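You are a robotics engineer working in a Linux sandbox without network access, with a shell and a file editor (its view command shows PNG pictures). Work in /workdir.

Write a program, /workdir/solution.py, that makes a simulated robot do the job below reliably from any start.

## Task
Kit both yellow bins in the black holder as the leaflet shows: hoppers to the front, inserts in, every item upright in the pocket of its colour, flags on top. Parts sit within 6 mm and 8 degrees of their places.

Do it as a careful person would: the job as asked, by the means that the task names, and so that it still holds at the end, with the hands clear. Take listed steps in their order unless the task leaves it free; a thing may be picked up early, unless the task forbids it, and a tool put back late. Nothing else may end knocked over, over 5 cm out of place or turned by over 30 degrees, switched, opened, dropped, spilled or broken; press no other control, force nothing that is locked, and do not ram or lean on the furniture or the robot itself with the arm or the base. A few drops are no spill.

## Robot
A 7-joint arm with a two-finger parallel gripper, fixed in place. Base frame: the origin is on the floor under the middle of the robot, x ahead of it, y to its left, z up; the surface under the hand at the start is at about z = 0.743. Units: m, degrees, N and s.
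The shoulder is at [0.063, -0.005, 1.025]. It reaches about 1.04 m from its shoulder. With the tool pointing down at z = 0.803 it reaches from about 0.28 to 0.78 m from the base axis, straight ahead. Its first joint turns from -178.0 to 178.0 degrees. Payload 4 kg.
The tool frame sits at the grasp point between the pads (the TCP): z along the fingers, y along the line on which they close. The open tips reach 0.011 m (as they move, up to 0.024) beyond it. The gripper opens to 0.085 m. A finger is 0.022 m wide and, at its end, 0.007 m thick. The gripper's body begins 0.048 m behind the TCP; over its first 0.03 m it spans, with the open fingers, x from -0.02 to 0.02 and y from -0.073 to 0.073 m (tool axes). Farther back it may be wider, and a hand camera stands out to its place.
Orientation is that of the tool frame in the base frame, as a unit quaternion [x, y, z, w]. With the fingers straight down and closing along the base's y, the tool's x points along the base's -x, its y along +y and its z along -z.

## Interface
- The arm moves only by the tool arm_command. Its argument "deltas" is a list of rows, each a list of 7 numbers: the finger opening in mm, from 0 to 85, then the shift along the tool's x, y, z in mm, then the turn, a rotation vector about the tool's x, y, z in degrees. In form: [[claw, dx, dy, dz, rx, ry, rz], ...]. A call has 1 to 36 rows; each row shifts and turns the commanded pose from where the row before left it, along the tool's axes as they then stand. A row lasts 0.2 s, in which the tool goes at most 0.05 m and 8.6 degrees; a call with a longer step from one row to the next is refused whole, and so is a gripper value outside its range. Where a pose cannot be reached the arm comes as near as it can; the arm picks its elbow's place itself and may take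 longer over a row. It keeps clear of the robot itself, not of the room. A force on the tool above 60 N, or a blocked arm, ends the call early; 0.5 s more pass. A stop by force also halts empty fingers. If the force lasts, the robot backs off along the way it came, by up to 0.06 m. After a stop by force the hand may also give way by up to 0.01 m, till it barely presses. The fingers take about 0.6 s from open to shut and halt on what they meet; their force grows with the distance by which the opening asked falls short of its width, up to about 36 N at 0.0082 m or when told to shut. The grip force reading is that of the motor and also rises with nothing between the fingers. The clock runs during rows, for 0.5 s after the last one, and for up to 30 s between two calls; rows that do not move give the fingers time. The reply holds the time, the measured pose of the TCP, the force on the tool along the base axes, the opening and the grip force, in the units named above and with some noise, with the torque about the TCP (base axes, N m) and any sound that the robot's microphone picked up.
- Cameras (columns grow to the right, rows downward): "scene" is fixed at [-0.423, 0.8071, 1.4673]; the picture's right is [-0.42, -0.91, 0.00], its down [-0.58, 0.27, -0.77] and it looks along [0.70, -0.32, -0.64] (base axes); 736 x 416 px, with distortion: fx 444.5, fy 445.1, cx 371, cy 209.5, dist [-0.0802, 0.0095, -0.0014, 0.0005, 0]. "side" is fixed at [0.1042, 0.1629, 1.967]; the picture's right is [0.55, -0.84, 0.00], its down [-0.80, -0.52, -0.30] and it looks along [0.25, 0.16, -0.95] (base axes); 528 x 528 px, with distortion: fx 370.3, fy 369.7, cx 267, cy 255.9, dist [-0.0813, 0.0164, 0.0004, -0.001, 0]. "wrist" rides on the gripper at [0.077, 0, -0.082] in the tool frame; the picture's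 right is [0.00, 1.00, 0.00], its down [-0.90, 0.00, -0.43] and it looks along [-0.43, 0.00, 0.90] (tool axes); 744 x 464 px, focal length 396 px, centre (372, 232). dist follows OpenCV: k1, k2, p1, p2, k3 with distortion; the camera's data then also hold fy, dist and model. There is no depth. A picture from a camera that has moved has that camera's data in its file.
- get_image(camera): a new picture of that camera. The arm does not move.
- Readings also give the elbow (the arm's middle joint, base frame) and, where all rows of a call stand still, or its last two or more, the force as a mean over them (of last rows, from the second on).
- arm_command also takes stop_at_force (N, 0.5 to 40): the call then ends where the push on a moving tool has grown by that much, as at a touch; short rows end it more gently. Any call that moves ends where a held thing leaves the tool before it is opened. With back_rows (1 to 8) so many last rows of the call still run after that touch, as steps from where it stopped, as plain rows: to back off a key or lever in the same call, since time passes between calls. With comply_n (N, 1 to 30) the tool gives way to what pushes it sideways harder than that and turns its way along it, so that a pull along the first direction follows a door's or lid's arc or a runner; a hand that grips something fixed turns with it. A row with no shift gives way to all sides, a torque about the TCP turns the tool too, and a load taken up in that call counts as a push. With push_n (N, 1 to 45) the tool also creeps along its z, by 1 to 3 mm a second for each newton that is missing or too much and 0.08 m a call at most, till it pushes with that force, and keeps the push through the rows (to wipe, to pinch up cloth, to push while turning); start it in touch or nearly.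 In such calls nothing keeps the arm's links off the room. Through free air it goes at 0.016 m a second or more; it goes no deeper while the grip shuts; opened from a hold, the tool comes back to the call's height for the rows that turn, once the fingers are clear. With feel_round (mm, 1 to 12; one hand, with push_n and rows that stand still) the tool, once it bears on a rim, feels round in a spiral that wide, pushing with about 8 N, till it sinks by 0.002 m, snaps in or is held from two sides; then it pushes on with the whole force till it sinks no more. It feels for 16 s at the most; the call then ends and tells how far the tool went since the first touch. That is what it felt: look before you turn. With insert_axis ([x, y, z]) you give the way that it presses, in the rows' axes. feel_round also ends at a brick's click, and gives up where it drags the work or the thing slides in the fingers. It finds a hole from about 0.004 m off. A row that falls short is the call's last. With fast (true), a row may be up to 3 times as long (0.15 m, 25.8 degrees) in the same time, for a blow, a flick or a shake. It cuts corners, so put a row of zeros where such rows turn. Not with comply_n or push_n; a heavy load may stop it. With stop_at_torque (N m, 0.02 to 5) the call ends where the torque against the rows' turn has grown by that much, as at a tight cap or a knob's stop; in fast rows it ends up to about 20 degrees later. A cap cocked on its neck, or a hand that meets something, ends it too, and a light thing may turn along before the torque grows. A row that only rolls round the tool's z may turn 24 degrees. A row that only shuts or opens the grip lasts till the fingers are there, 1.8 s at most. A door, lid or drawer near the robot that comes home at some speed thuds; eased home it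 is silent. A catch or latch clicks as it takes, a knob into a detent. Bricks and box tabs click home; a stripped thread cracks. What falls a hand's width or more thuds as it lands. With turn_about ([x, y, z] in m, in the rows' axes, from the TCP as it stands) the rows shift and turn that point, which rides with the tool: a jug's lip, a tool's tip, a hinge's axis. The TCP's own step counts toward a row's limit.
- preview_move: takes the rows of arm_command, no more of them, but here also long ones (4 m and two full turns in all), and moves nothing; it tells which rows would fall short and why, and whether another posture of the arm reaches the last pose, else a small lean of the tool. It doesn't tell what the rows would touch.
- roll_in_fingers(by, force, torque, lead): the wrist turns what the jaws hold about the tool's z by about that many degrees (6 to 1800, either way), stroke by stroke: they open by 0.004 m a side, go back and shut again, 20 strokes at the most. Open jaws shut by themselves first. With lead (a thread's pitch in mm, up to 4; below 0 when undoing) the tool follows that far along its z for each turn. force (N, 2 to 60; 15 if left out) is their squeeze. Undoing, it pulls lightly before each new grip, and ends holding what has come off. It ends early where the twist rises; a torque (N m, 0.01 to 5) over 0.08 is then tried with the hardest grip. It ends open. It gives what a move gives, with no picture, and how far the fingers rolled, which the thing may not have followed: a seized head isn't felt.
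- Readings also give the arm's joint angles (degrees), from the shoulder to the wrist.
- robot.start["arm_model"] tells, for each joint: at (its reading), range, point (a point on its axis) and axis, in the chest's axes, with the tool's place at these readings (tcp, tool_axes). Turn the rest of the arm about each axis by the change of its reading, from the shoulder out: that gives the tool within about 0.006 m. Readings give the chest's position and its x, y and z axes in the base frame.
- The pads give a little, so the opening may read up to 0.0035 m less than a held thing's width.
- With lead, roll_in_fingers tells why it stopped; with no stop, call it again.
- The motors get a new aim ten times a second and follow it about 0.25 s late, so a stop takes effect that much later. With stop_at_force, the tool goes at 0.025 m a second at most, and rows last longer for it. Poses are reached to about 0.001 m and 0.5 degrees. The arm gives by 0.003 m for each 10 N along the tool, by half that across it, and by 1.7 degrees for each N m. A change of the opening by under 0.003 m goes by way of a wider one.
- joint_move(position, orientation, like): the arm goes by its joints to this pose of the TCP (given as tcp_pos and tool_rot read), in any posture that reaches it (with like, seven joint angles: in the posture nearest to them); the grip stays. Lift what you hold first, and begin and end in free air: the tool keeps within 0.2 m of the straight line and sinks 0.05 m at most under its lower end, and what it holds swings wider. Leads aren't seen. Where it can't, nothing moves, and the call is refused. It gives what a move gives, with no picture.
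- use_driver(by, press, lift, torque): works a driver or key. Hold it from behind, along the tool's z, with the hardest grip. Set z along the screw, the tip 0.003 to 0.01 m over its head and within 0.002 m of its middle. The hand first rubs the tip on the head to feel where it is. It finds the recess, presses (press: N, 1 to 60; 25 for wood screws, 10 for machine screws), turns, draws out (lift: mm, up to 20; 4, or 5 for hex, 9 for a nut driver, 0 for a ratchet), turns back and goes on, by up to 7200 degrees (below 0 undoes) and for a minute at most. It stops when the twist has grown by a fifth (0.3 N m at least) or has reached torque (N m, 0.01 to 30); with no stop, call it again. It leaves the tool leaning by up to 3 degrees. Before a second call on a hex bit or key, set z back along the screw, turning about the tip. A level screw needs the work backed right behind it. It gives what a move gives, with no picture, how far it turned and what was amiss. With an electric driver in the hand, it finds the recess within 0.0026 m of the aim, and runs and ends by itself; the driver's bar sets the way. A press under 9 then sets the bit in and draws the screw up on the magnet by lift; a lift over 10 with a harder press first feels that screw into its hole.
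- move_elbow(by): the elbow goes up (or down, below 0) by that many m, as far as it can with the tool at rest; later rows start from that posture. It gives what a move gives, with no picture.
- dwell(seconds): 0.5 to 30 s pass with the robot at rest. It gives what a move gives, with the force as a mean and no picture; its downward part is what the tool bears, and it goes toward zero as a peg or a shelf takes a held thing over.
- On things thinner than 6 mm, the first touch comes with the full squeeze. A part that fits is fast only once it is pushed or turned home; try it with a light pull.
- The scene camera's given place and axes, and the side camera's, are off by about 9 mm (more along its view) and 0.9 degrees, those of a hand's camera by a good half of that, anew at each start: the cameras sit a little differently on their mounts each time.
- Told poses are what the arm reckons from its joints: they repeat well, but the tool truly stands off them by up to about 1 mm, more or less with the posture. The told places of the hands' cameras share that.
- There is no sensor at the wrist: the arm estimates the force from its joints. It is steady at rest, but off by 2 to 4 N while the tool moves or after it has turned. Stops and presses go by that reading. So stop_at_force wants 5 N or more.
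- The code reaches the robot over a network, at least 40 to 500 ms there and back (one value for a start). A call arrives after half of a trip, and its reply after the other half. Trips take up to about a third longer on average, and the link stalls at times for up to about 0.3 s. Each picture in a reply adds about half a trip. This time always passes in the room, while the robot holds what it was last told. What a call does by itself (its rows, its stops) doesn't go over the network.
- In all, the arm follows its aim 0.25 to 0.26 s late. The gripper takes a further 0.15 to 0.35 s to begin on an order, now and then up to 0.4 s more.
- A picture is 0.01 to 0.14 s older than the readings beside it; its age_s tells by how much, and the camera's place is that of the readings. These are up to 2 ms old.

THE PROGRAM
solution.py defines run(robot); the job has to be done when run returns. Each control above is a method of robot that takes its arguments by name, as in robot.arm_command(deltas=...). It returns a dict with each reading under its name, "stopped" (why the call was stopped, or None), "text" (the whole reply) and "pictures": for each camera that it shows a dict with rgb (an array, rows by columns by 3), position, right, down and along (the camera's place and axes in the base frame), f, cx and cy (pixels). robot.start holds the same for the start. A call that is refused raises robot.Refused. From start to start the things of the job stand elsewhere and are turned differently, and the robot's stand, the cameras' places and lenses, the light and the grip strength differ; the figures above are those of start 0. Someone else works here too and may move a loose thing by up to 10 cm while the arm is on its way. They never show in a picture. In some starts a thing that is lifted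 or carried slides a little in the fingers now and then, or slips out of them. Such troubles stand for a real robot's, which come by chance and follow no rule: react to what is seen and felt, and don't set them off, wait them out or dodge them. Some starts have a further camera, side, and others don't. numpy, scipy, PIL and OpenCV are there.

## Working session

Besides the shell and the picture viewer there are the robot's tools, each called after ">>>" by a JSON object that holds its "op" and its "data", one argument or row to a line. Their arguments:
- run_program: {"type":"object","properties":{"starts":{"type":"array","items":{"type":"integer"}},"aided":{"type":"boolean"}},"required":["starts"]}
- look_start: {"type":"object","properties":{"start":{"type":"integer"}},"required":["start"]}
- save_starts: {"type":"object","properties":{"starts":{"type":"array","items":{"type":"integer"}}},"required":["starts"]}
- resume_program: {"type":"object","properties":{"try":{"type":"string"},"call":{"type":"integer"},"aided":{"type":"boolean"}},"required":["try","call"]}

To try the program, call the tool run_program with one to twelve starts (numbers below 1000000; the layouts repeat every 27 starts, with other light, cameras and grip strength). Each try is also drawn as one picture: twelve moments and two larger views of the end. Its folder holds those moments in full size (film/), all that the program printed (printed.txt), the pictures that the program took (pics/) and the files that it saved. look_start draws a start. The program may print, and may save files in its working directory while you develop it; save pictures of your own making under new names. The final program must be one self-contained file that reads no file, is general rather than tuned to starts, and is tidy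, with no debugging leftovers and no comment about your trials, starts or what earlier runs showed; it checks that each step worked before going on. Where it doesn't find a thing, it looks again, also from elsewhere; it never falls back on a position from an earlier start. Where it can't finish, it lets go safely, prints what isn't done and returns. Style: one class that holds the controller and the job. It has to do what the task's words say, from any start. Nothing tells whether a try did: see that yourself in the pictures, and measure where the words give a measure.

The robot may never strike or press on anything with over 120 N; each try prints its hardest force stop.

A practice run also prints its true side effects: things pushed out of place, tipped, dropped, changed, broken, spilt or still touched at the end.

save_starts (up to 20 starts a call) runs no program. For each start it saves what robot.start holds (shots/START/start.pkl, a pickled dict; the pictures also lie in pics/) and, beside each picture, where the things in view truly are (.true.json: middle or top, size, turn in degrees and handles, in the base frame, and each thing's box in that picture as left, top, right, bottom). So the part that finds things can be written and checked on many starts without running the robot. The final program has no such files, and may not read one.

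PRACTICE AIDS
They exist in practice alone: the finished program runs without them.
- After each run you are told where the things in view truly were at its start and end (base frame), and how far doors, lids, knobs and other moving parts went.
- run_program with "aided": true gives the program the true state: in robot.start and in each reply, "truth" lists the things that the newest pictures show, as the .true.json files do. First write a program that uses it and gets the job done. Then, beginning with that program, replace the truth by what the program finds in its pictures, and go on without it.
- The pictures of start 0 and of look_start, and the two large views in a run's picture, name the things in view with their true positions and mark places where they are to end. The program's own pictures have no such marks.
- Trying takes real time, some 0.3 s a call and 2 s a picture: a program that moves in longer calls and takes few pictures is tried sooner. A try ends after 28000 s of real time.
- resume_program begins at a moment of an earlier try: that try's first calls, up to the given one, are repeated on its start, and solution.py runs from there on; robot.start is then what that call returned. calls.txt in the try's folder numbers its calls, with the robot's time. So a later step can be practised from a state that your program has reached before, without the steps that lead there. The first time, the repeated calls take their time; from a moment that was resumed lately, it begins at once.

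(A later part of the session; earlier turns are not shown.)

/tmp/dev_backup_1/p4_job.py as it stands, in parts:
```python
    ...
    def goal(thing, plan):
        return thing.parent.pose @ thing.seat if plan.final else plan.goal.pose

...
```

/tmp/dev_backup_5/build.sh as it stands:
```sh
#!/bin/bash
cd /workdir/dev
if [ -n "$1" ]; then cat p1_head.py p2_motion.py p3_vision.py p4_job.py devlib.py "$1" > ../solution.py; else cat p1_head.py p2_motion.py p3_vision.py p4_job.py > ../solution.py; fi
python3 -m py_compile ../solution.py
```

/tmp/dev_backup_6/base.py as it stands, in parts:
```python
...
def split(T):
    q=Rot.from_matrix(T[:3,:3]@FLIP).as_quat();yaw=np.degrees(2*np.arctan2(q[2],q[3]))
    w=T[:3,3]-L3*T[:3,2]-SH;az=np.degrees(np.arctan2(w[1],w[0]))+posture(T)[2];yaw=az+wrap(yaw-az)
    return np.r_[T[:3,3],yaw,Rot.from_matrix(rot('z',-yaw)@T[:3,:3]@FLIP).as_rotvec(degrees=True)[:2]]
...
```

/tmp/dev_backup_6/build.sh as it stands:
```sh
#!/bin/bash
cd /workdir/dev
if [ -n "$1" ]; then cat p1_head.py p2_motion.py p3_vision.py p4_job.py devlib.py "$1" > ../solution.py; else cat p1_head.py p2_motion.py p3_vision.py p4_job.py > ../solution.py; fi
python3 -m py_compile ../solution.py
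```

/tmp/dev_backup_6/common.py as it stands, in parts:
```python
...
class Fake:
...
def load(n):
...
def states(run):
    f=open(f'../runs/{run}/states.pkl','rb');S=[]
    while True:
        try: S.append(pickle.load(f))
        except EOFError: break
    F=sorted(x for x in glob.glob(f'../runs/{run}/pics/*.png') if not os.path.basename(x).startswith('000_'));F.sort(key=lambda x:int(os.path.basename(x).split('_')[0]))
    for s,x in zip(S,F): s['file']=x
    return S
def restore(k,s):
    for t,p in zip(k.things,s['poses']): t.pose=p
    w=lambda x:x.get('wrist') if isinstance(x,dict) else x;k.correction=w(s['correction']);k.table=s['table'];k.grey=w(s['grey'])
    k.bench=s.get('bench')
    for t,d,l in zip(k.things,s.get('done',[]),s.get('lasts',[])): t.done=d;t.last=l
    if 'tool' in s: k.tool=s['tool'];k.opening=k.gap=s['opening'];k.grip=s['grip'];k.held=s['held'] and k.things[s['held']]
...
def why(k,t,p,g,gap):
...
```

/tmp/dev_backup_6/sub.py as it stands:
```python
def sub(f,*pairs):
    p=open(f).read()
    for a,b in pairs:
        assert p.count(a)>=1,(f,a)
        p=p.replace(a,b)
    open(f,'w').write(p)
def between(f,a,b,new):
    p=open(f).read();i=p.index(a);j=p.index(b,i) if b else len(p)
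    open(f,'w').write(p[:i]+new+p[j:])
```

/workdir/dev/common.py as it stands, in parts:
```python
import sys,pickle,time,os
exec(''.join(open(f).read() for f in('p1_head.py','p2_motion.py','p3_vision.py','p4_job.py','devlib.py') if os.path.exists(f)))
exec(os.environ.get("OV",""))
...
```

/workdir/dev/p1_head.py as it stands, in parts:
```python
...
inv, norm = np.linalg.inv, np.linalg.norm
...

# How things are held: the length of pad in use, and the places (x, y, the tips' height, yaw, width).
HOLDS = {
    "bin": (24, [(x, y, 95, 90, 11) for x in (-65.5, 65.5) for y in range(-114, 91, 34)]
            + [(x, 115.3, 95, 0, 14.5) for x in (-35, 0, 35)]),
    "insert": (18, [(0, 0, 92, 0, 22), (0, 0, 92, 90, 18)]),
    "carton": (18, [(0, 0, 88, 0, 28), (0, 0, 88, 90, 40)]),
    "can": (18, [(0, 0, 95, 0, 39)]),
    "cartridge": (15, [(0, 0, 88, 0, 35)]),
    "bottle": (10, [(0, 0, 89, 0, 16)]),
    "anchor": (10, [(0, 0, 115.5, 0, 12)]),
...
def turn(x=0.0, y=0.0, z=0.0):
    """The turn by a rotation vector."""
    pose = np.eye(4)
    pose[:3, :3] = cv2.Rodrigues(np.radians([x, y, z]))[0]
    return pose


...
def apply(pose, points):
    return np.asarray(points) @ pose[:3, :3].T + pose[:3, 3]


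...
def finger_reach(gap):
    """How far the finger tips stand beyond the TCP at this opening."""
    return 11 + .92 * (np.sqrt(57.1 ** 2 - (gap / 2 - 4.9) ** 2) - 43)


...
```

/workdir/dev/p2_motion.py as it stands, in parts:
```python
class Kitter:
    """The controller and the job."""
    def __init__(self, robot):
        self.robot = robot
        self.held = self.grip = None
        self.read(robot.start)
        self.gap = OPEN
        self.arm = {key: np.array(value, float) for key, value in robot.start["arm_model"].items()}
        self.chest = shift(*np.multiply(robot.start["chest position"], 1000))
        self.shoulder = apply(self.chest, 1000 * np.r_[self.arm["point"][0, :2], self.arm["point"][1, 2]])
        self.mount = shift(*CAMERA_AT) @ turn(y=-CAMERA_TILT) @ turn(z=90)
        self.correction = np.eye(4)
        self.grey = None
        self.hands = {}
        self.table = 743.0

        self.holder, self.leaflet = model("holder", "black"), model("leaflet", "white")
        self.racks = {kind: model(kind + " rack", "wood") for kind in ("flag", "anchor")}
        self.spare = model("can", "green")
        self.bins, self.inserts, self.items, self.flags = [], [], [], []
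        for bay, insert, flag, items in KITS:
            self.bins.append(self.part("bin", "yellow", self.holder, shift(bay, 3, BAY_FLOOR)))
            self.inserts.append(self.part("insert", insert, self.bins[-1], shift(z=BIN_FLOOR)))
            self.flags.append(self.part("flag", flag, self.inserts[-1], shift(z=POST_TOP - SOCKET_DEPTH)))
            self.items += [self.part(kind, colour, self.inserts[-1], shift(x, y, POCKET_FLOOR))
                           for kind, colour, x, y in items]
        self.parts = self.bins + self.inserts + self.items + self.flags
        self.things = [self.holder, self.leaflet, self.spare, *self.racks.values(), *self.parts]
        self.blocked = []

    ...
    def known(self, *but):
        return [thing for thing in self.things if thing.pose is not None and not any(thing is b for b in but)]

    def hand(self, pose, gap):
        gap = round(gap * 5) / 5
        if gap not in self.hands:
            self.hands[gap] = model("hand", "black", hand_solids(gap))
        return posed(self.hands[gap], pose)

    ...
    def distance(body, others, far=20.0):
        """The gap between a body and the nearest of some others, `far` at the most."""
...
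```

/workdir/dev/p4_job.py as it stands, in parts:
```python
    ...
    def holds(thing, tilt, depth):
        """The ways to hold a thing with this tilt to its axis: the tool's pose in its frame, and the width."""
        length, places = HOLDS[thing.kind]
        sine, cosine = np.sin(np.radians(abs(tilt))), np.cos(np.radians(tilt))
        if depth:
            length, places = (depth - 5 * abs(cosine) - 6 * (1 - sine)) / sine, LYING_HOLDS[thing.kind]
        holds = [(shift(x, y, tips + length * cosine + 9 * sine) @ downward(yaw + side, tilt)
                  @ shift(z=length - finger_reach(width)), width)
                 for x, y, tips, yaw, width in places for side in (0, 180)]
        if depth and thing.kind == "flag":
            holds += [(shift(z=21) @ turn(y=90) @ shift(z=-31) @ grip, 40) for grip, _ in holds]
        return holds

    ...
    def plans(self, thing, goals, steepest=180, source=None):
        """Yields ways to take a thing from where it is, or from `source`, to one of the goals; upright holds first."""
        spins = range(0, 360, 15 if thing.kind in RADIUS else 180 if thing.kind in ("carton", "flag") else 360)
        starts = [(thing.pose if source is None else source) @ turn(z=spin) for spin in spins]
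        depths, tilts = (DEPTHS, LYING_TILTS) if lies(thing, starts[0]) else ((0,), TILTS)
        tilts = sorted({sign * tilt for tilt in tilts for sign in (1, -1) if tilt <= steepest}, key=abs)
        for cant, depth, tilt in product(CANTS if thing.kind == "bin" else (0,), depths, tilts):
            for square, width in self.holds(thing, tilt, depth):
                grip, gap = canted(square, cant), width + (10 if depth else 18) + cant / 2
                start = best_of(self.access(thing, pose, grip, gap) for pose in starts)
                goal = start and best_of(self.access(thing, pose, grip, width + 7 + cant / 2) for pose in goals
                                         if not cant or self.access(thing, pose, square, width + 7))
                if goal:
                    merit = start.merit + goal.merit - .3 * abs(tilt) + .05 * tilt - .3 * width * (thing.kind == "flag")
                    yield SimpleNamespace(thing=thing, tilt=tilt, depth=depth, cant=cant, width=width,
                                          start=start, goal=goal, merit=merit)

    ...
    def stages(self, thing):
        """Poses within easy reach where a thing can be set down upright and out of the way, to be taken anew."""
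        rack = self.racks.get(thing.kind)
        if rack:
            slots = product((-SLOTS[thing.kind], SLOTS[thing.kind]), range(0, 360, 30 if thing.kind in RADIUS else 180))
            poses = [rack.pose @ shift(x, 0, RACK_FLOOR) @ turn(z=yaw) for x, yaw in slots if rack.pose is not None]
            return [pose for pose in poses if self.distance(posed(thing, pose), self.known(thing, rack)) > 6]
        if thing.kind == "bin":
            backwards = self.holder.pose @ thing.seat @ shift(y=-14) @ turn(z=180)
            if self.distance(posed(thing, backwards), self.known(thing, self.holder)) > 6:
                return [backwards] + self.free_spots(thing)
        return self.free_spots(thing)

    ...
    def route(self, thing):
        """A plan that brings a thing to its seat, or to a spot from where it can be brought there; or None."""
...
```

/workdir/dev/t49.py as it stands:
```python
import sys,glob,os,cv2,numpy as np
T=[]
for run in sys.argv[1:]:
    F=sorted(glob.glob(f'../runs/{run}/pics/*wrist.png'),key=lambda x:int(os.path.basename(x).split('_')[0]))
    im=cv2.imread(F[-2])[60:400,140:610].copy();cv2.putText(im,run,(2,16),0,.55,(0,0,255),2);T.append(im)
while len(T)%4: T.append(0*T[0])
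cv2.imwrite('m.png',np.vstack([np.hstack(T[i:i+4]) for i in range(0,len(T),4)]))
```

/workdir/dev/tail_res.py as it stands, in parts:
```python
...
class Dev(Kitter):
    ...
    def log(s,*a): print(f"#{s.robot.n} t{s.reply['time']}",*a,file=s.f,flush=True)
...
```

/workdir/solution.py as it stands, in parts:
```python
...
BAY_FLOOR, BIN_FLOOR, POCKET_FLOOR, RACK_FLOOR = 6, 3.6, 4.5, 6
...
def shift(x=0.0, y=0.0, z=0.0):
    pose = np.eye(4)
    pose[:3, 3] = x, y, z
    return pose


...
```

>>> {"op": "resume_program", "data": {
  "try": "036_start104",
  "call": 42,
  "aided": true
}}

```text
start 104: the program ran to its end; ended at 164 s after 35 calls; force stops 0; side effects: none; picture: runs/039_start104/film.png
truly, at the start (base frame, m): pocket insert middle [0.586, 0.253, 0.802], turned 6.0 degrees; kit bin middle [0.587, 0.525, 0.803], turned -102.0 degrees; chain spray can middle [0.446, 0.301, 0.804], turned -4.0 degrees; grease cartridge middle [0.729, -0.092, 0.806], turned 170.0 degrees; threadlocker bottle middle [0.412, -0.447, 0.801], turned -84.0 degrees; oil bottle middle [0.422, 0.242, 0.801], turned -109.0 degrees; sensor carton middle [0.465, -0.435, 0.799], turned -89.0 degrees; fuse carton middle [0.704, 0.034, 0.799], turned -100.0 degrees; kit flag middle [0.705, 0.222, 0.767], turned -96.0 degrees; pocket insert middle [0.598, -0.358, 0.802], turned -7.0 degrees; kit bin middle [0.583, -0.603, 0.803], turned 67.0 degrees; safety pin carton middle [0.769, -0.213, 0.799], turned 122.0 degrees; shim carton middle [0.396, 0.38, 0.799], turned -35.0 degrees; floor anchor middle [0.473, -0.302, 0.811], turned -90.0 degrees; floor anchor middle [0.473, -0.362, 0.811], turned -87.0 degrees; resin cartridge middle [0.46, 0.173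, 0.806], turned 28.0 degrees
truly, at the end (base frame, m): pocket insert middle [0.586, 0.253, 0.802], turned 6.0 degrees; kit bin middle [0.524, 0.038, 0.809], turned 90.0 degrees; chain spray can middle [0.446, 0.301, 0.804], turned -4.0 degrees; grease cartridge middle [0.729, -0.092, 0.806], turned 170.0 degrees; threadlocker bottle middle [0.412, -0.447, 0.801], turned -84.0 degrees; oil bottle middle [0.422, 0.242, 0.801], turned -109.0 degrees; sensor carton middle [0.465, -0.435, 0.799], turned -89.0 degrees; fuse carton middle [0.704, 0.034, 0.799], turned -100.0 degrees; kit flag middle [0.705, 0.222, 0.767], turned -96.0 degrees; pocket insert middle [0.598, -0.358, 0.802], turned -7.0 degrees; kit bin middle [0.583, -0.603, 0.803], turned 67.0 degrees; safety pin carton middle [0.769, -0.213, 0.799], turned 122.0 degrees; shim carton middle [0.396, 0.38, 0.799], turned -35.0 degrees; floor anchor middle [0.473, -0.302, 0.811], turned -90.0 degrees; floor anchor middle [0.473, -0.362, 0.811], turned -87.0 degrees; resin cartridge middle [0.46, 0.173, 0.806], turned 28.0 degrees
holder [533.7 -48.9 740.6] 0.01
home [0.525, 0.036, 0.81] 90.0 0 [0.746, 0.873] tool [0. 0. 0.] [-1.0, -1.3, -0.1] False
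(0, 3, 0) [0.528, 0.035, 0.81] 90.0 0 [0.746, 0.874] tool [0.4 2.3 0.4] [-2.9, 0.4, 0.8] False
(0, 6, 0) [0.528, 0.035, 0.81] 90.0 0 [0.746, 0.875] tool [0.8 3.2 1.1] [-7.7, -2.2, 4.5] False
(0, 9, 0) [0.529, 0.035, 0.812] 90.0 1 [0.746, 0.878] tool [1.  4.6 2.4] [-16.5, -3.3, 12.0] False
(0, 0, 0) [0.528, 0.035, 0.81] 90.0 0 [0.746, 0.873] tool [ 1.   2.3 -0.2] [-9.1, -2.9, 9.0] False
(0, -3, 0) [0.528, 0.036, 0.809] 90.0 0 [0.746, 0.873] tool [-0.5  2.3 -0.2] [-1.4, -2.3, 4.5] False
(0, -6, 0) [0.522, 0.038, 0.809] 89.0 0 [0.746, 0.873] tool [-2.  -3.9 -0.3] [3.4, -0.7, 5.2] False
(0, -9, 0) [0.518, 0.037, 0.81] 90.0 0 [0.746, 0.873] tool [-0.8 -7.6 -0.3] [5.3, 0.5, 5.8] False
(0, -12, 0) [0.517, 0.036, 0.811] 90.0 1 [0.746, 0.876] tool [-0.4 -9.2  1.3] [7.9, 4.2, 4.2] False
(0, -1, 0) [0.518, 0.035, 0.809] 90.0 0 [0.746, 0.873] tool [ 1.  -7.4 -0.3] [-1.3, -1.7, 8.5] False
(4, 0, 0) [0.524, 0.034, 0.809] 90.0 0 [0.746, 0.873] tool [ 1.5 -1.2 -0.6] [-4.5, 3.7, 6.8] False
(7, 0, 0) [0.524, 0.033, 0.811] 90.0 2 [0.746, 0.877] tool [ 4.5 -0.9 -0.9] [-2.7, 6.9, 7.5] False
(-4, 0, 0) [0.526, 0.035, 0.809] 90.0 0 [0.746, 0.873] tool [ 1.3  0.8 -0.9] [-1.5, -1.3, 4.1] False
(-7, 0, 0) [0.527, 0.04, 0.81] 90.0 0 [0.746, 0.874] tool [-5.   1.7 -0.1] [-0.3, -4.9, 4.7] False
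(0, 0, 0) [0.525, 0.038, 0.809] 90.0 0 [0.746, 0.873] tool [-2.8 -0.3 -1.1] [1.0, 3.2, 1.7] False
```

```bash
cd /workdir/dev && python3 - <<'E'
from sub import sub
sub('p2_motion.py',('shift(bay, 3, BAY_FLOOR)','shift(bay, 0, BAY_FLOOR)'))
sub('p4_job.py',('thing.seat @ shift(y=-14)','thing.seat @ shift(y=-11)'))
E
./build.sh && python3 lint.py && diff /tmp/final_v1.py ../solution.py; cp ../solution.py /tmp/final_v2.py; md5sum ../solution.py
```

```text
unused ['run', '__init__']
1331 lines
334c334
<             self.bins.append(self.part("bin", "yellow", self.holder, shift(bay, 3, BAY_FLOOR)))
---
>             self.bins.append(self.part("bin", "yellow", self.holder, shift(bay, 0, BAY_FLOOR)))
1040c1040
<             backwards = self.holder.pose @ thing.seat @ shift(y=-14) @ turn(z=180)
---
>             backwards = self.holder.pose @ thing.seat @ shift(y=-11) @ turn(z=180)
5ac53d125afb48b5bb6a60af566b7026  ../solution.py
```

>>> {"op": "run_program", "data": {
  "starts": [124,125,126,127,128,129,130,131]
}}

```text
start 124: the program ran to its end; ended at 886 s after 386 calls; force stops 0; side effects: none; picture: runs/040_start124/film.png
truly, at the start (base frame, m): pocket insert middle [0.281, 0.55, 0.802], turned 46.0 degrees; kit bin middle [0.077, 0.719, 0.803], turned 154.0 degrees; chain spray can middle [0.519, 0.532, 0.804], turned 143.0 degrees; grease cartridge middle [0.711, 0.29, 0.806], turned 154.0 degrees; threadlocker bottle middle [0.596, -0.015, 0.801], turned -35.0 degrees; oil bottle middle [0.192, 0.508, 0.801], turned -44.0 degrees; sensor carton middle [0.596, 0.086, 0.799], turned -59.0 degrees; fuse carton middle [0.43, 0.588, 0.799], turned -135.0 degrees; kit flag middle [0.366, 0.625, 0.767], turned -56.0 degrees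; pocket insert middle [0.706, 0.13, 0.802], turned 49.0 degrees; kit bin middle [0.848, -0.032, 0.803], turned 136.0 degrees; safety pin carton middle [0.679, -0.01, 0.799], turned -124.0 degrees; shim carton middle [0.088, 0.491, 0.799], turned 168.0 degrees; floor anchor middle [0.511, 0.062, 0.811], turned -38.0 degrees; floor anchor middle [0.559, 0.026, 0.811], turned -35.0 degrees; resin cartridge middle [0.499, 0.46, 0.806], turned 0.0 degrees
truly, at the end (base frame, m): pocket insert middle [0.388, 0.369, 0.812], turned -45.0 degrees; kit bin middle [0.379, 0.36, 0.809], turned 135.0 degrees; chain spray can middle [0.415, 0.435, 0.818], turned -130.0 degrees; grease cartridge middle [0.455, 0.397, 0.82], turned -93.0 degrees; threadlocker bottle middle [0.362, 0.396, 0.815], turned 104.0 degrees; oil bottle middle [0.414, 0.344, 0.815], turned 155.0 degrees; sensor carton middle [0.322, 0.343, 0.813], turned 135.0 degrees; fuse carton middle [0.361, 0.304, 0.813], turned -45.0 degrees; kit flag middle [0.388, 0.369, 0.88], turned -45.0 degrees; pocket insert middle [0.512, 0.248, 0.812], turned -45.0 degrees; kit bin middle [0.502, 0.238, 0.809], turned 135.0 degrees; safety pin carton middle [0.539, 0.315, 0.813], turned 135.0 degrees; shim carton middle [0.578, 0.276, 0.813], turned -45.0 degrees; floor anchor middle [0.486, 0.274, 0.819], turned -93.0 degrees; floor anchor middle [0.538, 0.222, 0.819], turned -89.0 degrees; resin cartridge middle [0.499, 0.46, 0.806], turned 0.0 degrees
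white cartridge: no way to take it
white cartridge: no way to take it
white cartridge: no way to take it
Not done: white cartridge

start 125: the program ran to its end; ended at 855 s after 391 calls; force stops 0; side effects: none; picture: runs/040_start125/film.png
truly, at the start (base frame, m): pocket insert middle [0.216, 0.627, 0.802], turned 46.0 degrees; kit bin middle [0.049, 0.786, 0.803], turned 151.0 degrees; chain spray can middle [0.2, 0.469, 0.804], turned 133.0 degrees; grease cartridge middle [0.677, 0.392, 0.806], turned 90.0 degrees; threadlocker bottle middle [0.588, -0.013, 0.801], turned -33.0 degrees; oil bottle middle [0.138, 0.44, 0.801], turned -38.0 degrees; sensor carton middle [0.548, 0.139, 0.799], turned -22.0 degrees; fuse carton middle [0.563, 0.532, 0.799], turned -55.0 degrees; kit flag middle [0.364, 0.657, 0.767], turned -40.0 degrees; pocket insert middle [0.686, 0.179, 0.802], turned 44.0 degrees; kit bin middle [0.871, 0.035, 0.803], turned 154.0 degrees; safety pin carton middle [0.644, 0.021, 0.799], turned -110.0 degrees; shim carton middle [0.02, 0.545, 0.799], turned -137.0 degrees; floor anchor middle [0.503, 0.098, 0.811], turned -54.0 degrees; floor anchor middle [0.54, 0.05, 0.811], turned -51.0 degrees; resin cartridge middle [0.165, 0.535, 0.806], turned 74.0 degrees
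truly, at the end (base frame, m): pocket insert middle [0.351, 0.406, 0.812], turned -45.0 degrees; kit bin middle [0.344, 0.396, 0.809], turned 136.0 degrees; chain spray can middle [0.377, 0.473, 0.818], turned -159.0 degrees; grease cartridge middle [0.417, 0.434, 0.82], turned -161.0 degrees; threadlocker bottle middle [0.324, 0.433, 0.815], turned 101.0 degrees; oil bottle middle [0.377, 0.38, 0.815], turned 17.0 degrees; sensor carton middle [0.284, 0.38, 0.813], turned 135.0 degrees; fuse carton middle [0.324, 0.34, 0.813], turned 135.0 degrees; kit flag middle [0.35, 0.406, 0.88], turned -45.0 degrees; pocket insert middle [0.472, 0.284, 0.812], turned -45.0 degrees; kit bin middle [0.465, 0.275, 0.809], turned 135.0 degrees; safety pin carton middle [0.498, 0.351, 0.813], turned 135.0 degrees; shim carton middle [0.539, 0.313, 0.813], turned 135.0 degrees; floor anchor middle [0.498, 0.259, 0.819], turned -101.0 degrees; floor anchor middle [0.447, 0.311, 0.819], turned -101.0 degrees; resin cartridge middle [0.406, 0.258, 0.82], turned -51.0 degrees
Both kits are complete.

start 126: the program ran to its end; ended at 1107 s after 502 calls; force stops 0; side effects: none; picture: runs/040_start126/film.png
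truly, at the start (base frame, m): pocket insert middle [0.216, 0.604, 0.802], turned 41.0 degrees; kit bin middle [0.023, 0.742, 0.803], turned 151.0 degrees; chain spray can middle [0.507, 0.512, 0.804], turned -74.0 degrees; grease cartridge middle [0.701, 0.285, 0.806], turned -136.0 degrees; threadlocker bottle middle [0.61, -0.014, 0.801], turned -63.0 degrees; oil bottle middle [0.139, 0.472, 0.801], turned -62.0 degrees; sensor carton middle [0.606, 0.069, 0.799], turned -49.0 degrees; fuse carton middle [0.412, 0.752, 0.799], turned 34.0 degrees; kit flag middle [0.352, 0.654, 0.767], turned -38.0 degrees; pocket insert middle [0.668, 0.172, 0.802], turned 41.0 degrees; kit bin middle [0.864, 0.017, 0.803], turned 118.0 degrees; safety pin carton middle [0.551, 0.131, 0.799], turned 3.0 degrees; shim carton middle [0.399, 0.599, 0.799], turned -6.0 degrees; floor anchor middle [0.502, 0.083, 0.811], turned -46.0 degrees; floor anchor middle [0.545, 0.041, 0.811], turned -43.0 degrees; resin cartridge middle [0.185, 0.415, 0.806], turned -3.0 degrees
truly, at the end (base frame, m): pocket insert middle [0.355, 0.405, 0.812], turned -45.0 degrees; kit bin middle [0.346, 0.395, 0.809], turned 135.0 degrees; chain spray can middle [0.382, 0.472, 0.818], turned 18.0 degrees; grease cartridge middle [0.423, 0.432, 0.82], turned -21.0 degrees; threadlocker bottle middle [0.33, 0.43, 0.815], turned 70.0 degrees; oil bottle middle [0.382, 0.379, 0.815], turned -18.0 degrees; sensor carton middle [0.289, 0.379, 0.813], turned 135.0 degrees; fuse carton middle [0.329, 0.34, 0.813], turned 135.0 degrees; kit flag middle [0.356, 0.405, 0.88], turned -45.0 degrees; pocket insert middle [0.477, 0.283, 0.812], turned -46.0 degrees; kit bin middle [0.467, 0.274, 0.809], turned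 134.0 degrees; safety pin carton middle [0.505, 0.35, 0.813], turned -45.0 degrees; shim carton middle [0.544, 0.311, 0.813], turned -46.0 degrees; floor anchor middle [0.451, 0.31, 0.819], turned -115.0 degrees; floor anchor middle [0.503, 0.257, 0.819], turned -89.0 degrees; resin cartridge middle [0.409, 0.258, 0.82], turned -149.0 degrees
blue insert: slipped out of the fingers
blue insert: slipped out of the fingers
black carton: couldn't be set down there
Both kits are complete.

start 127: the program ran to its end; ended at 1000 s after 429 calls; force stops 0; side effects: none; picture: runs/040_start127/film.png
truly, at the start (base frame, m): pocket insert middle [0.167, 0.609, 0.802], turned 45.0 degrees; kit bin middle [-0.009, 0.796, 0.803], turned 118.0 degrees; chain spray can middle [0.247, 0.818, 0.804], turned 142.0 degrees; grease cartridge middle [0.493, 0.156, 0.806], turned 43.0 degrees; threadlocker bottle middle [0.486, 0.021, 0.801], turned -67.0 degrees; oil bottle middle [0.024, 0.494, 0.801], turned -15.0 degrees; sensor carton middle [0.585, 0.02, 0.799], turned 65.0 degrees; fuse carton middle [0.125, 0.485, 0.799], turned 166.0 degrees; kit flag middle [0.304, 0.655, 0.767], turned -44.0 degrees; pocket insert middle [0.607, 0.177, 0.802], turned 43.0 degrees; kit bin middle [0.761, -0.032, 0.803], turned 150.0 degrees; safety pin carton middle [0.545, 0.067, 0.799], turned -67.0 degrees; shim carton middle [0.075, 0.408, 0.799], turned 128.0 degrees; floor anchor middle [0.395, 0.1, 0.811], turned -50.0 degrees; floor anchor middle [0.435, 0.055, 0.811], turned -47.0 degrees; resin cartridge middle [0.161, 0.427, 0.806], turned -138.0 degrees
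truly, at the end (base frame, m): pocket insert middle [0.28, 0.4, 0.812], turned -45.0 degrees; kit bin middle [0.272, 0.395, 0.809], turned 135.0 degrees; chain spray can middle [0.307, 0.466, 0.818], turned 16.0 degrees; grease cartridge middle [0.346, 0.427, 0.82], turned 158.0 degrees; threadlocker bottle middle [0.254, 0.425, 0.815], turned 81.0 degrees; oil bottle middle [0.306, 0.374, 0.815], turned 29.0 degrees; sensor carton middle [0.214, 0.372, 0.813], turned 136.0 degrees; fuse carton middle [0.253, 0.332, 0.813], turned 136.0 degrees; kit flag middle [0.28, 0.399, 0.88], turned -45.0 degrees; pocket insert middle [0.404, 0.281, 0.812], turned -45.0 degrees; kit bin middle [0.396, 0.273, 0.809], turned 135.0 degrees; safety pin carton middle [0.431, 0.347, 0.813], turned -45.0 degrees; shim carton middle [0.47, 0.307, 0.813], turned -45.0 degrees; floor anchor middle [0.378, 0.306, 0.819], turned -113.0 degrees; floor anchor middle [0.431, 0.255, 0.819], turned -106.0 degrees; resin cartridge middle [0.338, 0.253, 0.82], turned 42.0 degrees
purple bottle: slipped out of the fingers
teal bottle: slipped out of the fingers
Both kits are complete.

start 128: the program ran to its end; ended at 985 s after 411 calls; force stops 0; side effects: none; picture: runs/040_start128/film.png
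truly, at the start (base frame, m): pocket insert middle [0.273, 0.502, 0.802], turned 45.0 degrees; kit bin middle [0.121, 0.669, 0.803], turned 133.0 degrees; chain spray can middle [0.281, 0.339, 0.804], turned 16.0 degrees; grease cartridge middle [0.561, 0.058, 0.806], turned -49.0 degrees; threadlocker bottle middle [0.63, -0.133, 0.801], turned -58.0 degrees; oil bottle middle [0.165, 0.321, 0.801], turned -42.0 degrees; sensor carton middle [0.706, 0.273, 0.799], turned 67.0 degrees; fuse carton middle [0.36, 0.675, 0.799], turned -165.0 degrees; kit flag middle [0.392, 0.54, 0.767], turned -42.0 degrees; pocket insert middle [0.732, 0.055, 0.802], turned 42.0 degrees; kit bin middle [0.876, -0.121, 0.803], turned -39.0 degrees; safety pin carton middle [0.649, -0.059, 0.799], turned 110.0 degrees; shim carton middle [0.2, 0.429, 0.799], turned 113.0 degrees; floor anchor middle [0.523, -0.006, 0.811], turned -40.0 degrees; floor anchor middle [0.569, -0.043, 0.811], turned -37.0 degrees; resin cartridge middle [0.275, 0.185, 0.806], turned 153.0 degrees
truly, at the end (base frame, m): pocket insert middle [0.386, 0.299, 0.812], turned -45.0 degrees; kit bin middle [0.379, 0.29, 0.809], turned 135.0 degrees; chain spray can middle [0.412, 0.366, 0.818], turned 17.0 degrees; grease cartridge middle [0.451, 0.326, 0.82], turned -65.0 degrees; threadlocker bottle middle [0.36, 0.325, 0.815], turned 91.0 degrees; oil bottle middle [0.411, 0.274, 0.815], turned -156.0 degrees; sensor carton middle [0.319, 0.272, 0.813], turned 135.0 degrees; fuse carton middle [0.359, 0.232, 0.813], turned 135.0 degrees; kit flag middle [0.386, 0.3, 0.88], turned 135.0 degrees; pocket insert middle [0.507, 0.176, 0.812], turned -45.0 degrees; kit bin middle [0.499, 0.167, 0.809],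 turned 135.0 degrees; safety pin carton middle [0.534, 0.243, 0.813], turned 135.0 degrees; shim carton middle [0.572, 0.203, 0.813], turned -45.0 degrees; floor anchor middle [0.481, 0.203, 0.819], turned -92.0 degrees; floor anchor middle [0.532, 0.15, 0.819], turned -83.0 degrees; resin cartridge middle [0.44, 0.15, 0.82], turned 50.0 degrees
Both kits are complete.

start 129: the program ran to its end; ended at 973 s after 403 calls; force stops 0; side effects: none; picture: runs/040_start129/film.png
truly, at the start (base frame, m): pocket insert middle [0.344, 0.502, 0.802], turned 45.0 degrees; kit bin middle [0.117, 0.631, 0.803], turned -30.0 degrees; chain spray can middle [0.333, 0.353, 0.804], turned 176.0 degrees; grease cartridge middle [0.596, 0.398, 0.806], turned 34.0 degrees; threadlocker bottle middle [0.708, -0.098, 0.801], turned -64.0 degrees; oil bottle middle [0.22, 0.362, 0.801], turned -48.0 degrees; sensor carton middle [0.778, 0.211, 0.799], turned -169.0 degrees; fuse carton middle [0.277, 0.401, 0.799], turned -56.0 degrees; kit flag middle [0.54, 0.484, 0.767], turned -41.0 degrees; pocket insert middle [0.793, 0.033, 0.802], turned 50.0 degrees; kit bin middle [0.951, -0.13, 0.803], turned -30.0 degrees; safety pin carton middle [0.748, -0.133, 0.799], turned -156.0 degrees; shim carton middle [0.186, 0.41, 0.799], turned 17.0 degrees; floor anchor middle [0.623, -0.001, 0.811], turned -60.0 degrees; floor anchor middle [0.654, -0.053, 0.811], turned -57.0 degrees; resin cartridge middle [0.28, 0.292, 0.806], turned -97.0 degrees
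truly, at the end (base frame, m): pocket insert middle [0.46, 0.297, 0.812], turned -45.0 degrees; kit bin middle [0.451, 0.289, 0.809], turned 135.0 degrees; chain spray can middle [0.488, 0.364, 0.818], turned 31.0 degrees; grease cartridge middle [0.526, 0.324, 0.82], turned -52.0 degrees; threadlocker bottle middle [0.434, 0.324, 0.815], turned -86.0 degrees; oil bottle middle [0.486, 0.272, 0.815], turned -171.0 degrees; sensor carton middle [0.394, 0.27, 0.813], turned 135.0 degrees; fuse carton middle [0.434, 0.23, 0.813], turned 134.0 degrees; kit flag middle [0.46, 0.296, 0.88], turned -45.0 degrees; pocket insert middle [0.581, 0.176, 0.812], turned -45.0 degrees; kit bin middle [0.573, 0.167, 0.809], turned 135.0 degrees; safety pin carton middle [0.61, 0.243, 0.813], turned 135.0 degrees; shim carton middle [0.648, 0.203, 0.813], turned -45.0 degrees; floor anchor middle [0.555, 0.203, 0.819], turned -107.0 degrees; floor anchor middle [0.607, 0.151, 0.819], turned -101.0 degrees; resin cartridge middle [0.515, 0.149, 0.82], turned -137.0 degrees
Both kits are complete.

start 130: the program ran to its end; ended at 877 s after 409 calls; force stops 0; side effects: none; picture: runs/040_start130/film.png
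truly, at the start (base frame, m): pocket insert middle [0.238, 0.538, 0.802], turned 45.0 degrees; kit bin middle [0.053, 0.701, 0.803], turned 126.0 degrees; chain spray can middle [0.475, 0.572, 0.804], turned 103.0 degrees; grease cartridge middle [0.348, 0.116, 0.806], turned 115.0 degrees; threadlocker bottle middle [0.564, -0.084, 0.801], turned -34.0 degrees; oil bottle middle [0.114, 0.426, 0.801], turned -73.0 degrees; sensor carton middle [0.692, 0.293, 0.799], turned 9.0 degrees; fuse carton middle [0.141, 0.476, 0.799], turned -15.0 degrees; kit flag middle [0.375, 0.613, 0.767], turned -45.0 degrees; pocket insert middle [0.665, 0.098, 0.802], turned 42.0 degrees; kit bin middle [0.823, -0.107, 0.803], turned 115.0 degrees; safety pin carton middle [0.64, -0.019, 0.799], turned -27.0 degrees; shim carton middle [0.211, 0.389, 0.799], turned -148.0 degrees; floor anchor middle [0.486, 0.027, 0.811], turned -33.0 degrees; floor anchor middle [0.537, -0.005, 0.811], turned -30.0 degrees; resin cartridge middle [0.161, 0.334, 0.806], turned -73.0 degrees
truly, at the end (base frame, m): pocket insert middle [0.349, 0.335, 0.812], turned -45.0 degrees; kit bin middle [0.343, 0.326, 0.809], turned 135.0 degrees; chain spray can middle [0.375, 0.402, 0.818], turned 176.0 degrees; grease cartridge middle [0.414, 0.363, 0.82], turned -133.0 degrees; threadlocker bottle middle [0.322, 0.362, 0.815], turned 117.0 degrees; oil bottle middle [0.375, 0.31, 0.815], turned 159.0 degrees; sensor carton middle [0.282, 0.309, 0.813], turned 135.0 degrees; fuse carton middle [0.321, 0.27, 0.813], turned -45.0 degrees; kit flag middle [0.349, 0.335, 0.88], turned -44.0 degrees; pocket insert middle [0.47, 0.212, 0.812], turned -45.0 degrees; kit bin middle [0.464, 0.203, 0.809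], turned 135.0 degrees; safety pin carton middle [0.495, 0.279, 0.813], turned -45.0 degrees; shim carton middle [0.535, 0.24, 0.813], turned 135.0 degrees; floor anchor middle [0.444, 0.238, 0.819], turned -77.0 degrees; floor anchor middle [0.496, 0.186, 0.819], turned -72.0 degrees; resin cartridge middle [0.403, 0.186, 0.82], turned 153.0 degrees
Both kits are complete.

start 131: the program ran to its end; ended at 873 s after 391 calls; force stops 0; side effects: none; picture: runs/040_start131/film.png
truly, at the start (base frame, m): pocket insert middle [0.586, 0.253, 0.802], turned 6.0 degrees; kit bin middle [0.587, 0.525, 0.803], turned -102.0 degrees; chain spray can middle [0.446, 0.301, 0.804], turned -4.0 degrees; grease cartridge middle [0.729, -0.092, 0.806], turned 170.0 degrees; threadlocker bottle middle [0.412, -0.447, 0.801], turned -84.0 degrees; oil bottle middle [0.422, 0.242, 0.801], turned -109.0 degrees; sensor carton middle [0.465, -0.435, 0.799], turned -89.0 degrees; fuse carton middle [0.704, 0.034, 0.799], turned -100.0 degrees; kit flag middle [0.705, 0.222, 0.767], turned -96.0 degrees; pocket insert middle [0.598, -0.358, 0.802], turned -7.0 degrees; kit bin middle [0.583, -0.603, 0.803], turned 67.0 degrees; safety pin carton middle [0.769, -0.213, 0.799], turned 122.0 degrees; shim carton middle [0.396, 0.38, 0.799], turned -35.0 degrees; floor anchor middle [0.473, -0.302, 0.811], turned -90.0 degrees; floor anchor middle [0.473, -0.362, 0.811], turned -87.0 degrees; resin cartridge middle [0.46, 0.173, 0.806], turned 28.0 degrees
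truly, at the end (base frame, m): pocket insert middle [0.536, 0.037, 0.812], turned -90.0 degrees; kit bin middle [0.524, 0.037, 0.809], turned 90.0 degrees; chain spray can middle [0.602, 0.066, 0.818], turned 54.0 degrees; grease cartridge middle [0.603, 0.01, 0.82], turned -88.0 degrees; threadlocker bottle middle [0.536, 0.074, 0.815], turned 28.0 degrees; oil bottle middle [0.537, 0.001, 0.815], turned 136.0 degrees; sensor carton middle [0.47, 0.066, 0.813], turned 90.0 degrees; fuse carton middle [0.471, 0.009, 0.813], turned -90.0 degrees; kit flag middle [0.537, 0.038, 0.88], turned -90.0 degrees; pocket insert middle [0.537, -0.134, 0.812], turned -90.0 degrees; kit bin middle [0.525, -0.136, 0.809], turned 90.0 degrees; safety pin carton middle [0.603, -0.107, 0.813], turned 90.0 degrees; shim carton middle [0.603, -0.162, 0.813], turned -90.0 degrees; floor anchor middle [0.537, -0.172, 0.819], turned -139.0 degrees; floor anchor middle [0.537, -0.098, 0.819], turned -144.0 degrees; resin cartridge middle [0.471, -0.106, 0.82], turned -101.0 degrees
Both kits are complete.
```

```bash
cd /workdir/dev; python3 t49.py $(ls ../runs | grep ^040); ./build.sh tail_log.py
```

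```text
(no output)
```

View /workdir/dev/m.png

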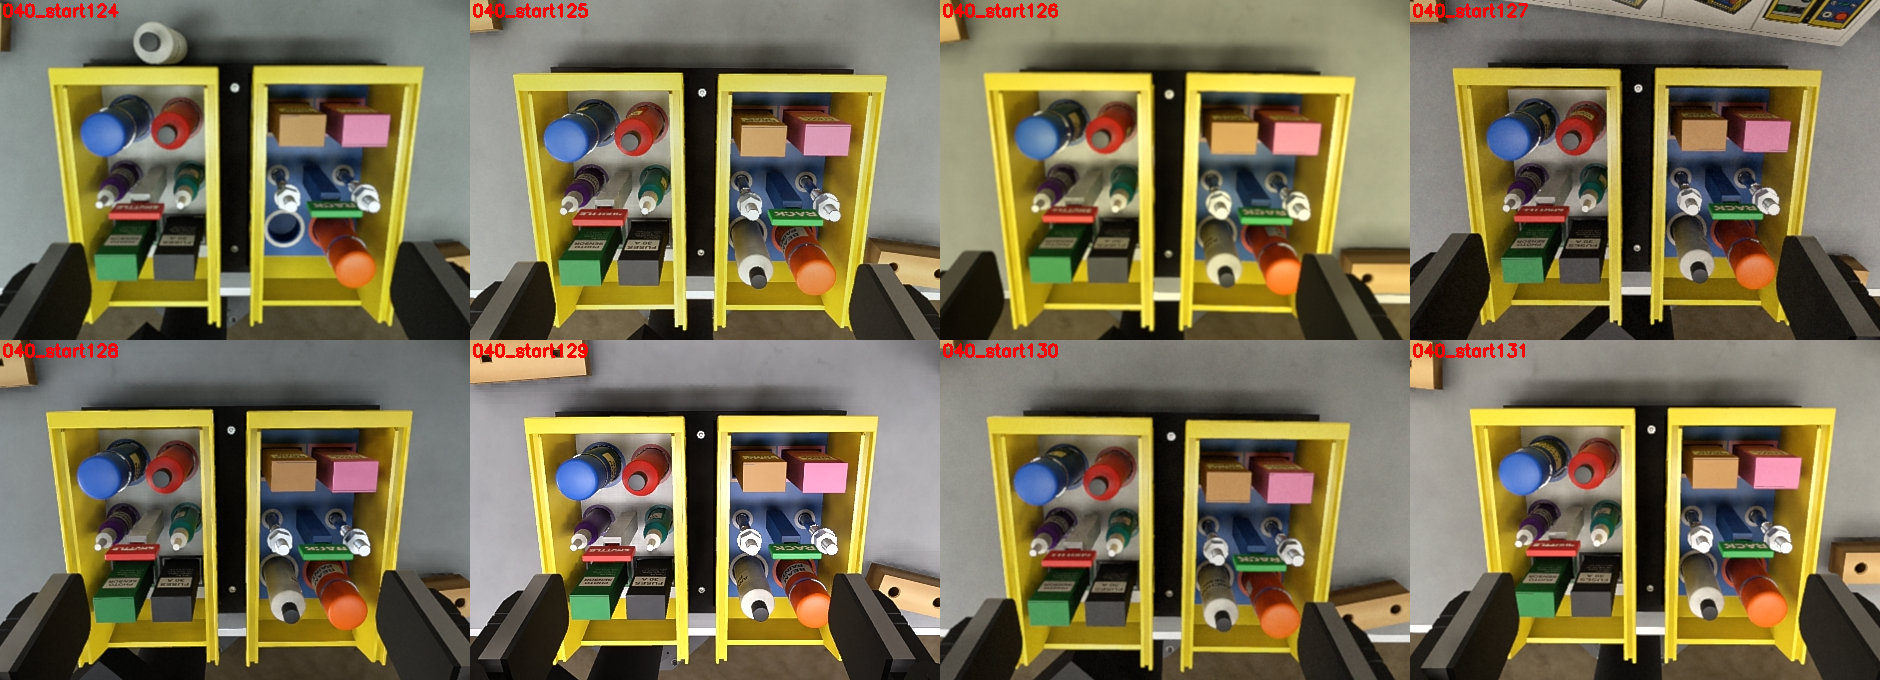

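>>> {"op": "run_program", "data": {
  "starts": [124,126]
}}

```text
start 124: the program ran to its end; ended at 829 s after 390 calls; force stops 0; side effects: none; picture: runs/041_start124/film.png
truly, at the start (base frame, m): pocket insert middle [0.281, 0.55, 0.802], turned 46.0 degrees; kit bin middle [0.077, 0.719, 0.803], turned 154.0 degrees; chain spray can middle [0.519, 0.532, 0.804], turned 143.0 degrees; grease cartridge middle [0.711, 0.29, 0.806], turned 154.0 degrees; threadlocker bottle middle [0.596, -0.015, 0.801], turned -35.0 degrees; oil bottle middle [0.192, 0.508, 0.801], turned -44.0 degrees; sensor carton middle [0.596, 0.086, 0.799], turned -59.0 degrees; fuse carton middle [0.43, 0.588, 0.799], turned -135.0 degrees; kit flag middle [0.366, 0.625, 0.767], turned -56.0 degrees; pocket insert middle [0.706, 0.13, 0.802], turned 49.0 degrees; kit bin middle [0.848, -0.032, 0.803], turned 136.0 degrees; safety pin carton middle [0.679, -0.01, 0.799], turned -124.0 degrees; shim carton middle [0.088, 0.491, 0.799], turned 168.0 degrees; floor anchor middle [0.511, 0.062, 0.811], turned -38.0 degrees; floor anchor middle [0.559, 0.026, 0.811], turned -35.0 degrees; resin cartridge middle [0.499, 0.46, 0.806], turned 0.0 degrees
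truly, at the end (base frame, m): pocket insert middle [0.388, 0.37, 0.812], turned -45.0 degrees; kit bin middle [0.379, 0.36, 0.809], turned 135.0 degrees; chain spray can middle [0.415, 0.437, 0.818], turned -127.0 degrees; grease cartridge middle [0.454, 0.398, 0.82], turned 88.0 degrees; threadlocker bottle middle [0.362, 0.396, 0.815], turned 110.0 degrees; oil bottle middle [0.414, 0.345, 0.815], turned 150.0 degrees; sensor carton middle [0.322, 0.342, 0.813], turned 135.0 degrees; fuse carton middle [0.363, 0.303, 0.813], turned 135.0 degrees; kit flag middle [0.388, 0.37, 0.88], turned -45.0 degrees; pocket insert middle [0.51, 0.247, 0.812], turned -46.0 degrees; kit bin middle [0.502, 0.238, 0.809], turned 134.0 degrees; safety pin carton middle [0.539, 0.314, 0.813], turned 134.0 degrees; shim carton middle [0.578, 0.273, 0.813], turned -46.0 degrees; floor anchor middle [0.536, 0.221, 0.819], turned -94.0 degrees; floor anchor middle [0.485, 0.274, 0.819], turned -79.0 degrees; resin cartridge middle [0.443, 0.223, 0.82], turned -94.0 degrees
Both kits are complete.

start 126: the program ran to its end; ended at 972 s after 436 calls; force stops 0; side effects: none; picture: runs/041_start126/film.png
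truly, at the start (base frame, m): pocket insert middle [0.216, 0.604, 0.802], turned 41.0 degrees; kit bin middle [0.023, 0.742, 0.803], turned 151.0 degrees; chain spray can middle [0.507, 0.512, 0.804], turned -74.0 degrees; grease cartridge middle [0.701, 0.285, 0.806], turned -136.0 degrees; threadlocker bottle middle [0.61, -0.014, 0.801], turned -63.0 degrees; oil bottle middle [0.139, 0.472, 0.801], turned -62.0 degrees; sensor carton middle [0.606, 0.069, 0.799], turned -49.0 degrees; fuse carton middle [0.412, 0.752, 0.799], turned 34.0 degrees; kit flag middle [0.352, 0.654, 0.767], turned -38.0 degrees; pocket insert middle [0.668, 0.172, 0.802], turned 41.0 degrees; kit bin middle [0.864, 0.017, 0.803], turned 118.0 degrees; safety pin carton middle [0.551, 0.131, 0.799], turned 3.0 degrees; shim carton middle [0.399, 0.599, 0.799], turned -6.0 degrees; floor anchor middle [0.502, 0.083, 0.811], turned -46.0 degrees; floor anchor middle [0.545, 0.041, 0.811], turned -43.0 degrees; resin cartridge middle [0.185, 0.415, 0.806], turned -3.0 degrees
truly, at the end (base frame, m): pocket insert middle [0.355, 0.406, 0.812], turned -44.0 degrees; kit bin middle [0.346, 0.396, 0.809], turned 135.0 degrees; chain spray can middle [0.382, 0.472, 0.818], turned 5.0 degrees; grease cartridge middle [0.422, 0.434, 0.82], turned -18.0 degrees; threadlocker bottle middle [0.329, 0.432, 0.815], turned 73.0 degrees; oil bottle middle [0.382, 0.38, 0.815], turned -5.0 degrees; sensor carton middle [0.29, 0.378, 0.813], turned 136.0 degrees; fuse carton middle [0.329, 0.339, 0.813], turned -45.0 degrees; kit flag middle [0.356, 0.406, 0.88], turned -45.0 degrees; pocket insert middle [0.478, 0.285, 0.812], turned -45.0 degrees; kit bin middle [0.469, 0.276, 0.809], turned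 135.0 degrees; safety pin carton middle [0.506, 0.352, 0.813], turned -45.0 degrees; shim carton middle [0.544, 0.313, 0.813], turned -45.0 degrees; floor anchor middle [0.452, 0.312, 0.819], turned -109.0 degrees; floor anchor middle [0.504, 0.26, 0.819], turned -87.0 degrees; resin cartridge middle [0.412, 0.259, 0.82], turned -146.0 degrees
blue insert: not where it was
Both kits are complete.
```

```bash
cd /workdir/dev && grep -E "PICK (white cart|yellow)" ../runs/041_start124/log.txt | cut -c1-130; cat > t50.py <<'E'
from common import *
from collections import Counter
run='041_start124';c=int([l for l in open(f'../runs/{run}/log.txt') if 'PICK white cart' in l][0].split()[0][1:])
k=Kitter(Fake(16));s=[s for s in states(run) if s['call']<=c][-1];restore(k,s);k.held=None;t=k.items[8];p=t.pose;H=k.holder.pose
print('in holder frame',apply(inv(H),p[:3,3]).round(1),'bin',apply(inv(H),k.bins[0].pose[:3,3]).round(1),'gap',k.distance(t,[k.bins[0]]))
for dy in (2,1,0,-.5,-1,-2,-3,-4,-5):
    t.pose=shift(*dy*H[:3,1])@p;t0=time.time();r=k.route(t)
    print(dy,round(k.distance(t,[k.bins[0]]),1),r and (r.tilt,round(r.start.merit,1),r.width,r.start.gap,r.goal.final,round(k.distance(k.hand(r.start.pose@r.start.grip,r.start.gap),k.known(t)),1)),round(time.time()-t0,1))
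    if not r and dy==-2:
        for tilt in (0,10,-10,20,-20,30,-30): print(tilt,dict(Counter(why(k,t,t.pose@turn(z=a),g,w+18) for g,w in k.holds(t,tilt,0)[:1] for a in range(0,360,15))))
E
python3 t50.py
```

```text
#22 t46.2 PICK yellow bin tilt 10 at [ 66. -12.] w 11 depth 0 cant 0 z 120 lean 0 final True merit 3 -1 real 77
#42 t120.8 PICK yellow bin tilt 10 at [-66. -46.] w 11 depth 0 cant 0 z 120 lean 0 final True merit -1 -4 real 147
#261 t573.9 PICK white cartridge tilt 0 at [0. 0.] w 35 depth 0 cant 0 z 111 lean 0 final True merit 1 6 real 622
in holder frame [-71.9 144.1  -0. ] bin [-86.5   0.1   6. ] gap 6.262219472547329
2 8.3 (0, np.float64(3.2), 35, 53.0, True, np.float64(3.2)) 1.7
1 7.3 (0, np.float64(2.2), 35, 53.0, True, np.float64(2.2)) 1.7
0 6.3 (0, np.float64(1.2), 35, 53.0, True, np.float64(1.2)) 1.7
-0.5 6.0 None 20.2
-1 6.0 None 18.4
-2 6.0 None 18.5
0 {'yellow bin': 21, 'J': 3}
10 {'yellow bin': 21, 'J': 3}
-10 {'yellow bin': 20, 'up': 1, 'J': 3}
20 {'yellow bin': 19, 'J': 5}
-20 {'yellow bin': 18, 'J': 6}
30 {'yellow bin': 15, 'J': 9}
-30 {'yellow bin': 14, 'J': 10}
-3 6.0 None 16.8
-4 5.8 None 16.7
-5 4.8 None 21.6
```

```bash
cd /workdir/dev && cat > t51.py <<'E'
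# standing items tight against the holder, all else seated: is there a plan?
from common import *
rng=np.random.default_rng(int(sys.argv[1]));n=bad=high=0
for run in sys.argv[2:]:
    k=Kitter(Fake(int(run.split('start')[1])%27));restore(k,pickle.load(open(f'../runs/{run}/end.pkl','rb')));H=k.holder.pose
    for i in (0,2,3,4,8,11):
        t=k.items[i];p=t.pose
        for _ in range(2):
            while True:
                x,y,a=rng.uniform(-200,200),rng.uniform(-171,165),rng.uniform(0,180);t.pose=H@shift(x,y)@turn(z=a)
                if 0<k.distance(t,[k.holder])<8 and k.distance(t,k.bins)>=5 and k.distance(t,k.known(t))>0: break
            w=next(k.plans(t,[t.parent.pose@t.seat],45),None) or next(k.plans(t,k.stages(t)[::6]),None);n+=1
            if not w: bad+=1;print(run,t.name,round(x),round(y),round(a),flush=True)
        t.pose=p
print(n,bad)
E
R="036_start100 036_start104 037_start109 037_start110 041_start124 036_start107"
(OMP_NUM_THREADS=1 timeout 500 python3 t51.py 0 $R > /tmp/c0.txt 2>&1 &); sleep 3; cat > e64.py <<'E'
from sub import sub
sub('p1_head.py',
('''# How things are held: the length of pad in use, and the places (x, y, the tips' height, yaw, width).
''','''# How things are held: the length of pad in use, and the places (x, y, the tips' height, yaw, width).
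# An item's higher places are for where the knuckles have to stay above a bin's rim.
'''),
('(18, [(0, 0, 88, 0, 28), (0, 0, 88, 90, 40)])','(18, [(0, 0, z, yaw, width) for z in (88, 98) for yaw, width in ((0, 28), (90, 40))])'),
('(15, [(0, 0, 88, 0, 35)])','(15, [(0, 0, z, 0, 35) for z in (88, 97)])'),
('(10, [(0, 0, 89, 0, 16)])','(10, [(0, 0, z, 0, 16) for z in (89, 95)])'))
sub('p4_job.py',
('''the tool's pose in its frame, and the width."""''','''the tool's pose in its frame, width and cost."""'''),
('''                  @ shift(z=length - finger_reach(width)), width)
''','''                  @ shift(z=length - finger_reach(width)), width, 11 * (not depth and tips > places[0][2]))
'''),
('@ grip, 40) for grip, _ in holds]','@ grip, 40, -1) for grip, _, _ in holds]'),
('for square, width in self.holds','for square, width, cost in self.holds'),
('.05 * tilt - .3 * width * (thing.kind == "flag")','.05 * tilt - cost'))
E
python3 e64.py; grep -n "self.holds(\|\.holds(" p*.py; OMP_NUM_THREADS=1 timeout 500 python3 t51.py 0 $R > /tmp/c1.txt 2>&1; sleep 30; echo old; cat /tmp/c0.txt; echo new; cat /tmp/c1.txt
```

```text
p4_job.py:190:            for square, width, cost in self.holds(thing, tilt, depth):
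old
036_start100 purple bottle -120 146 66
036_start100 purple bottle 121 139 48
036_start104 red cartridge -94 145 20
036_start104 white cartridge 2 150 160
037_start109 white cartridge 100 149 10
041_start124 red cartridge 57 149 22
041_start124 green carton 22 149 15
036_start107 green carton -57 156 24
036_start107 pink carton 31 158 122
72 9
new
036_start100 purple bottle -120 146 66
036_start100 purple bottle 121 139 48
72 2
```

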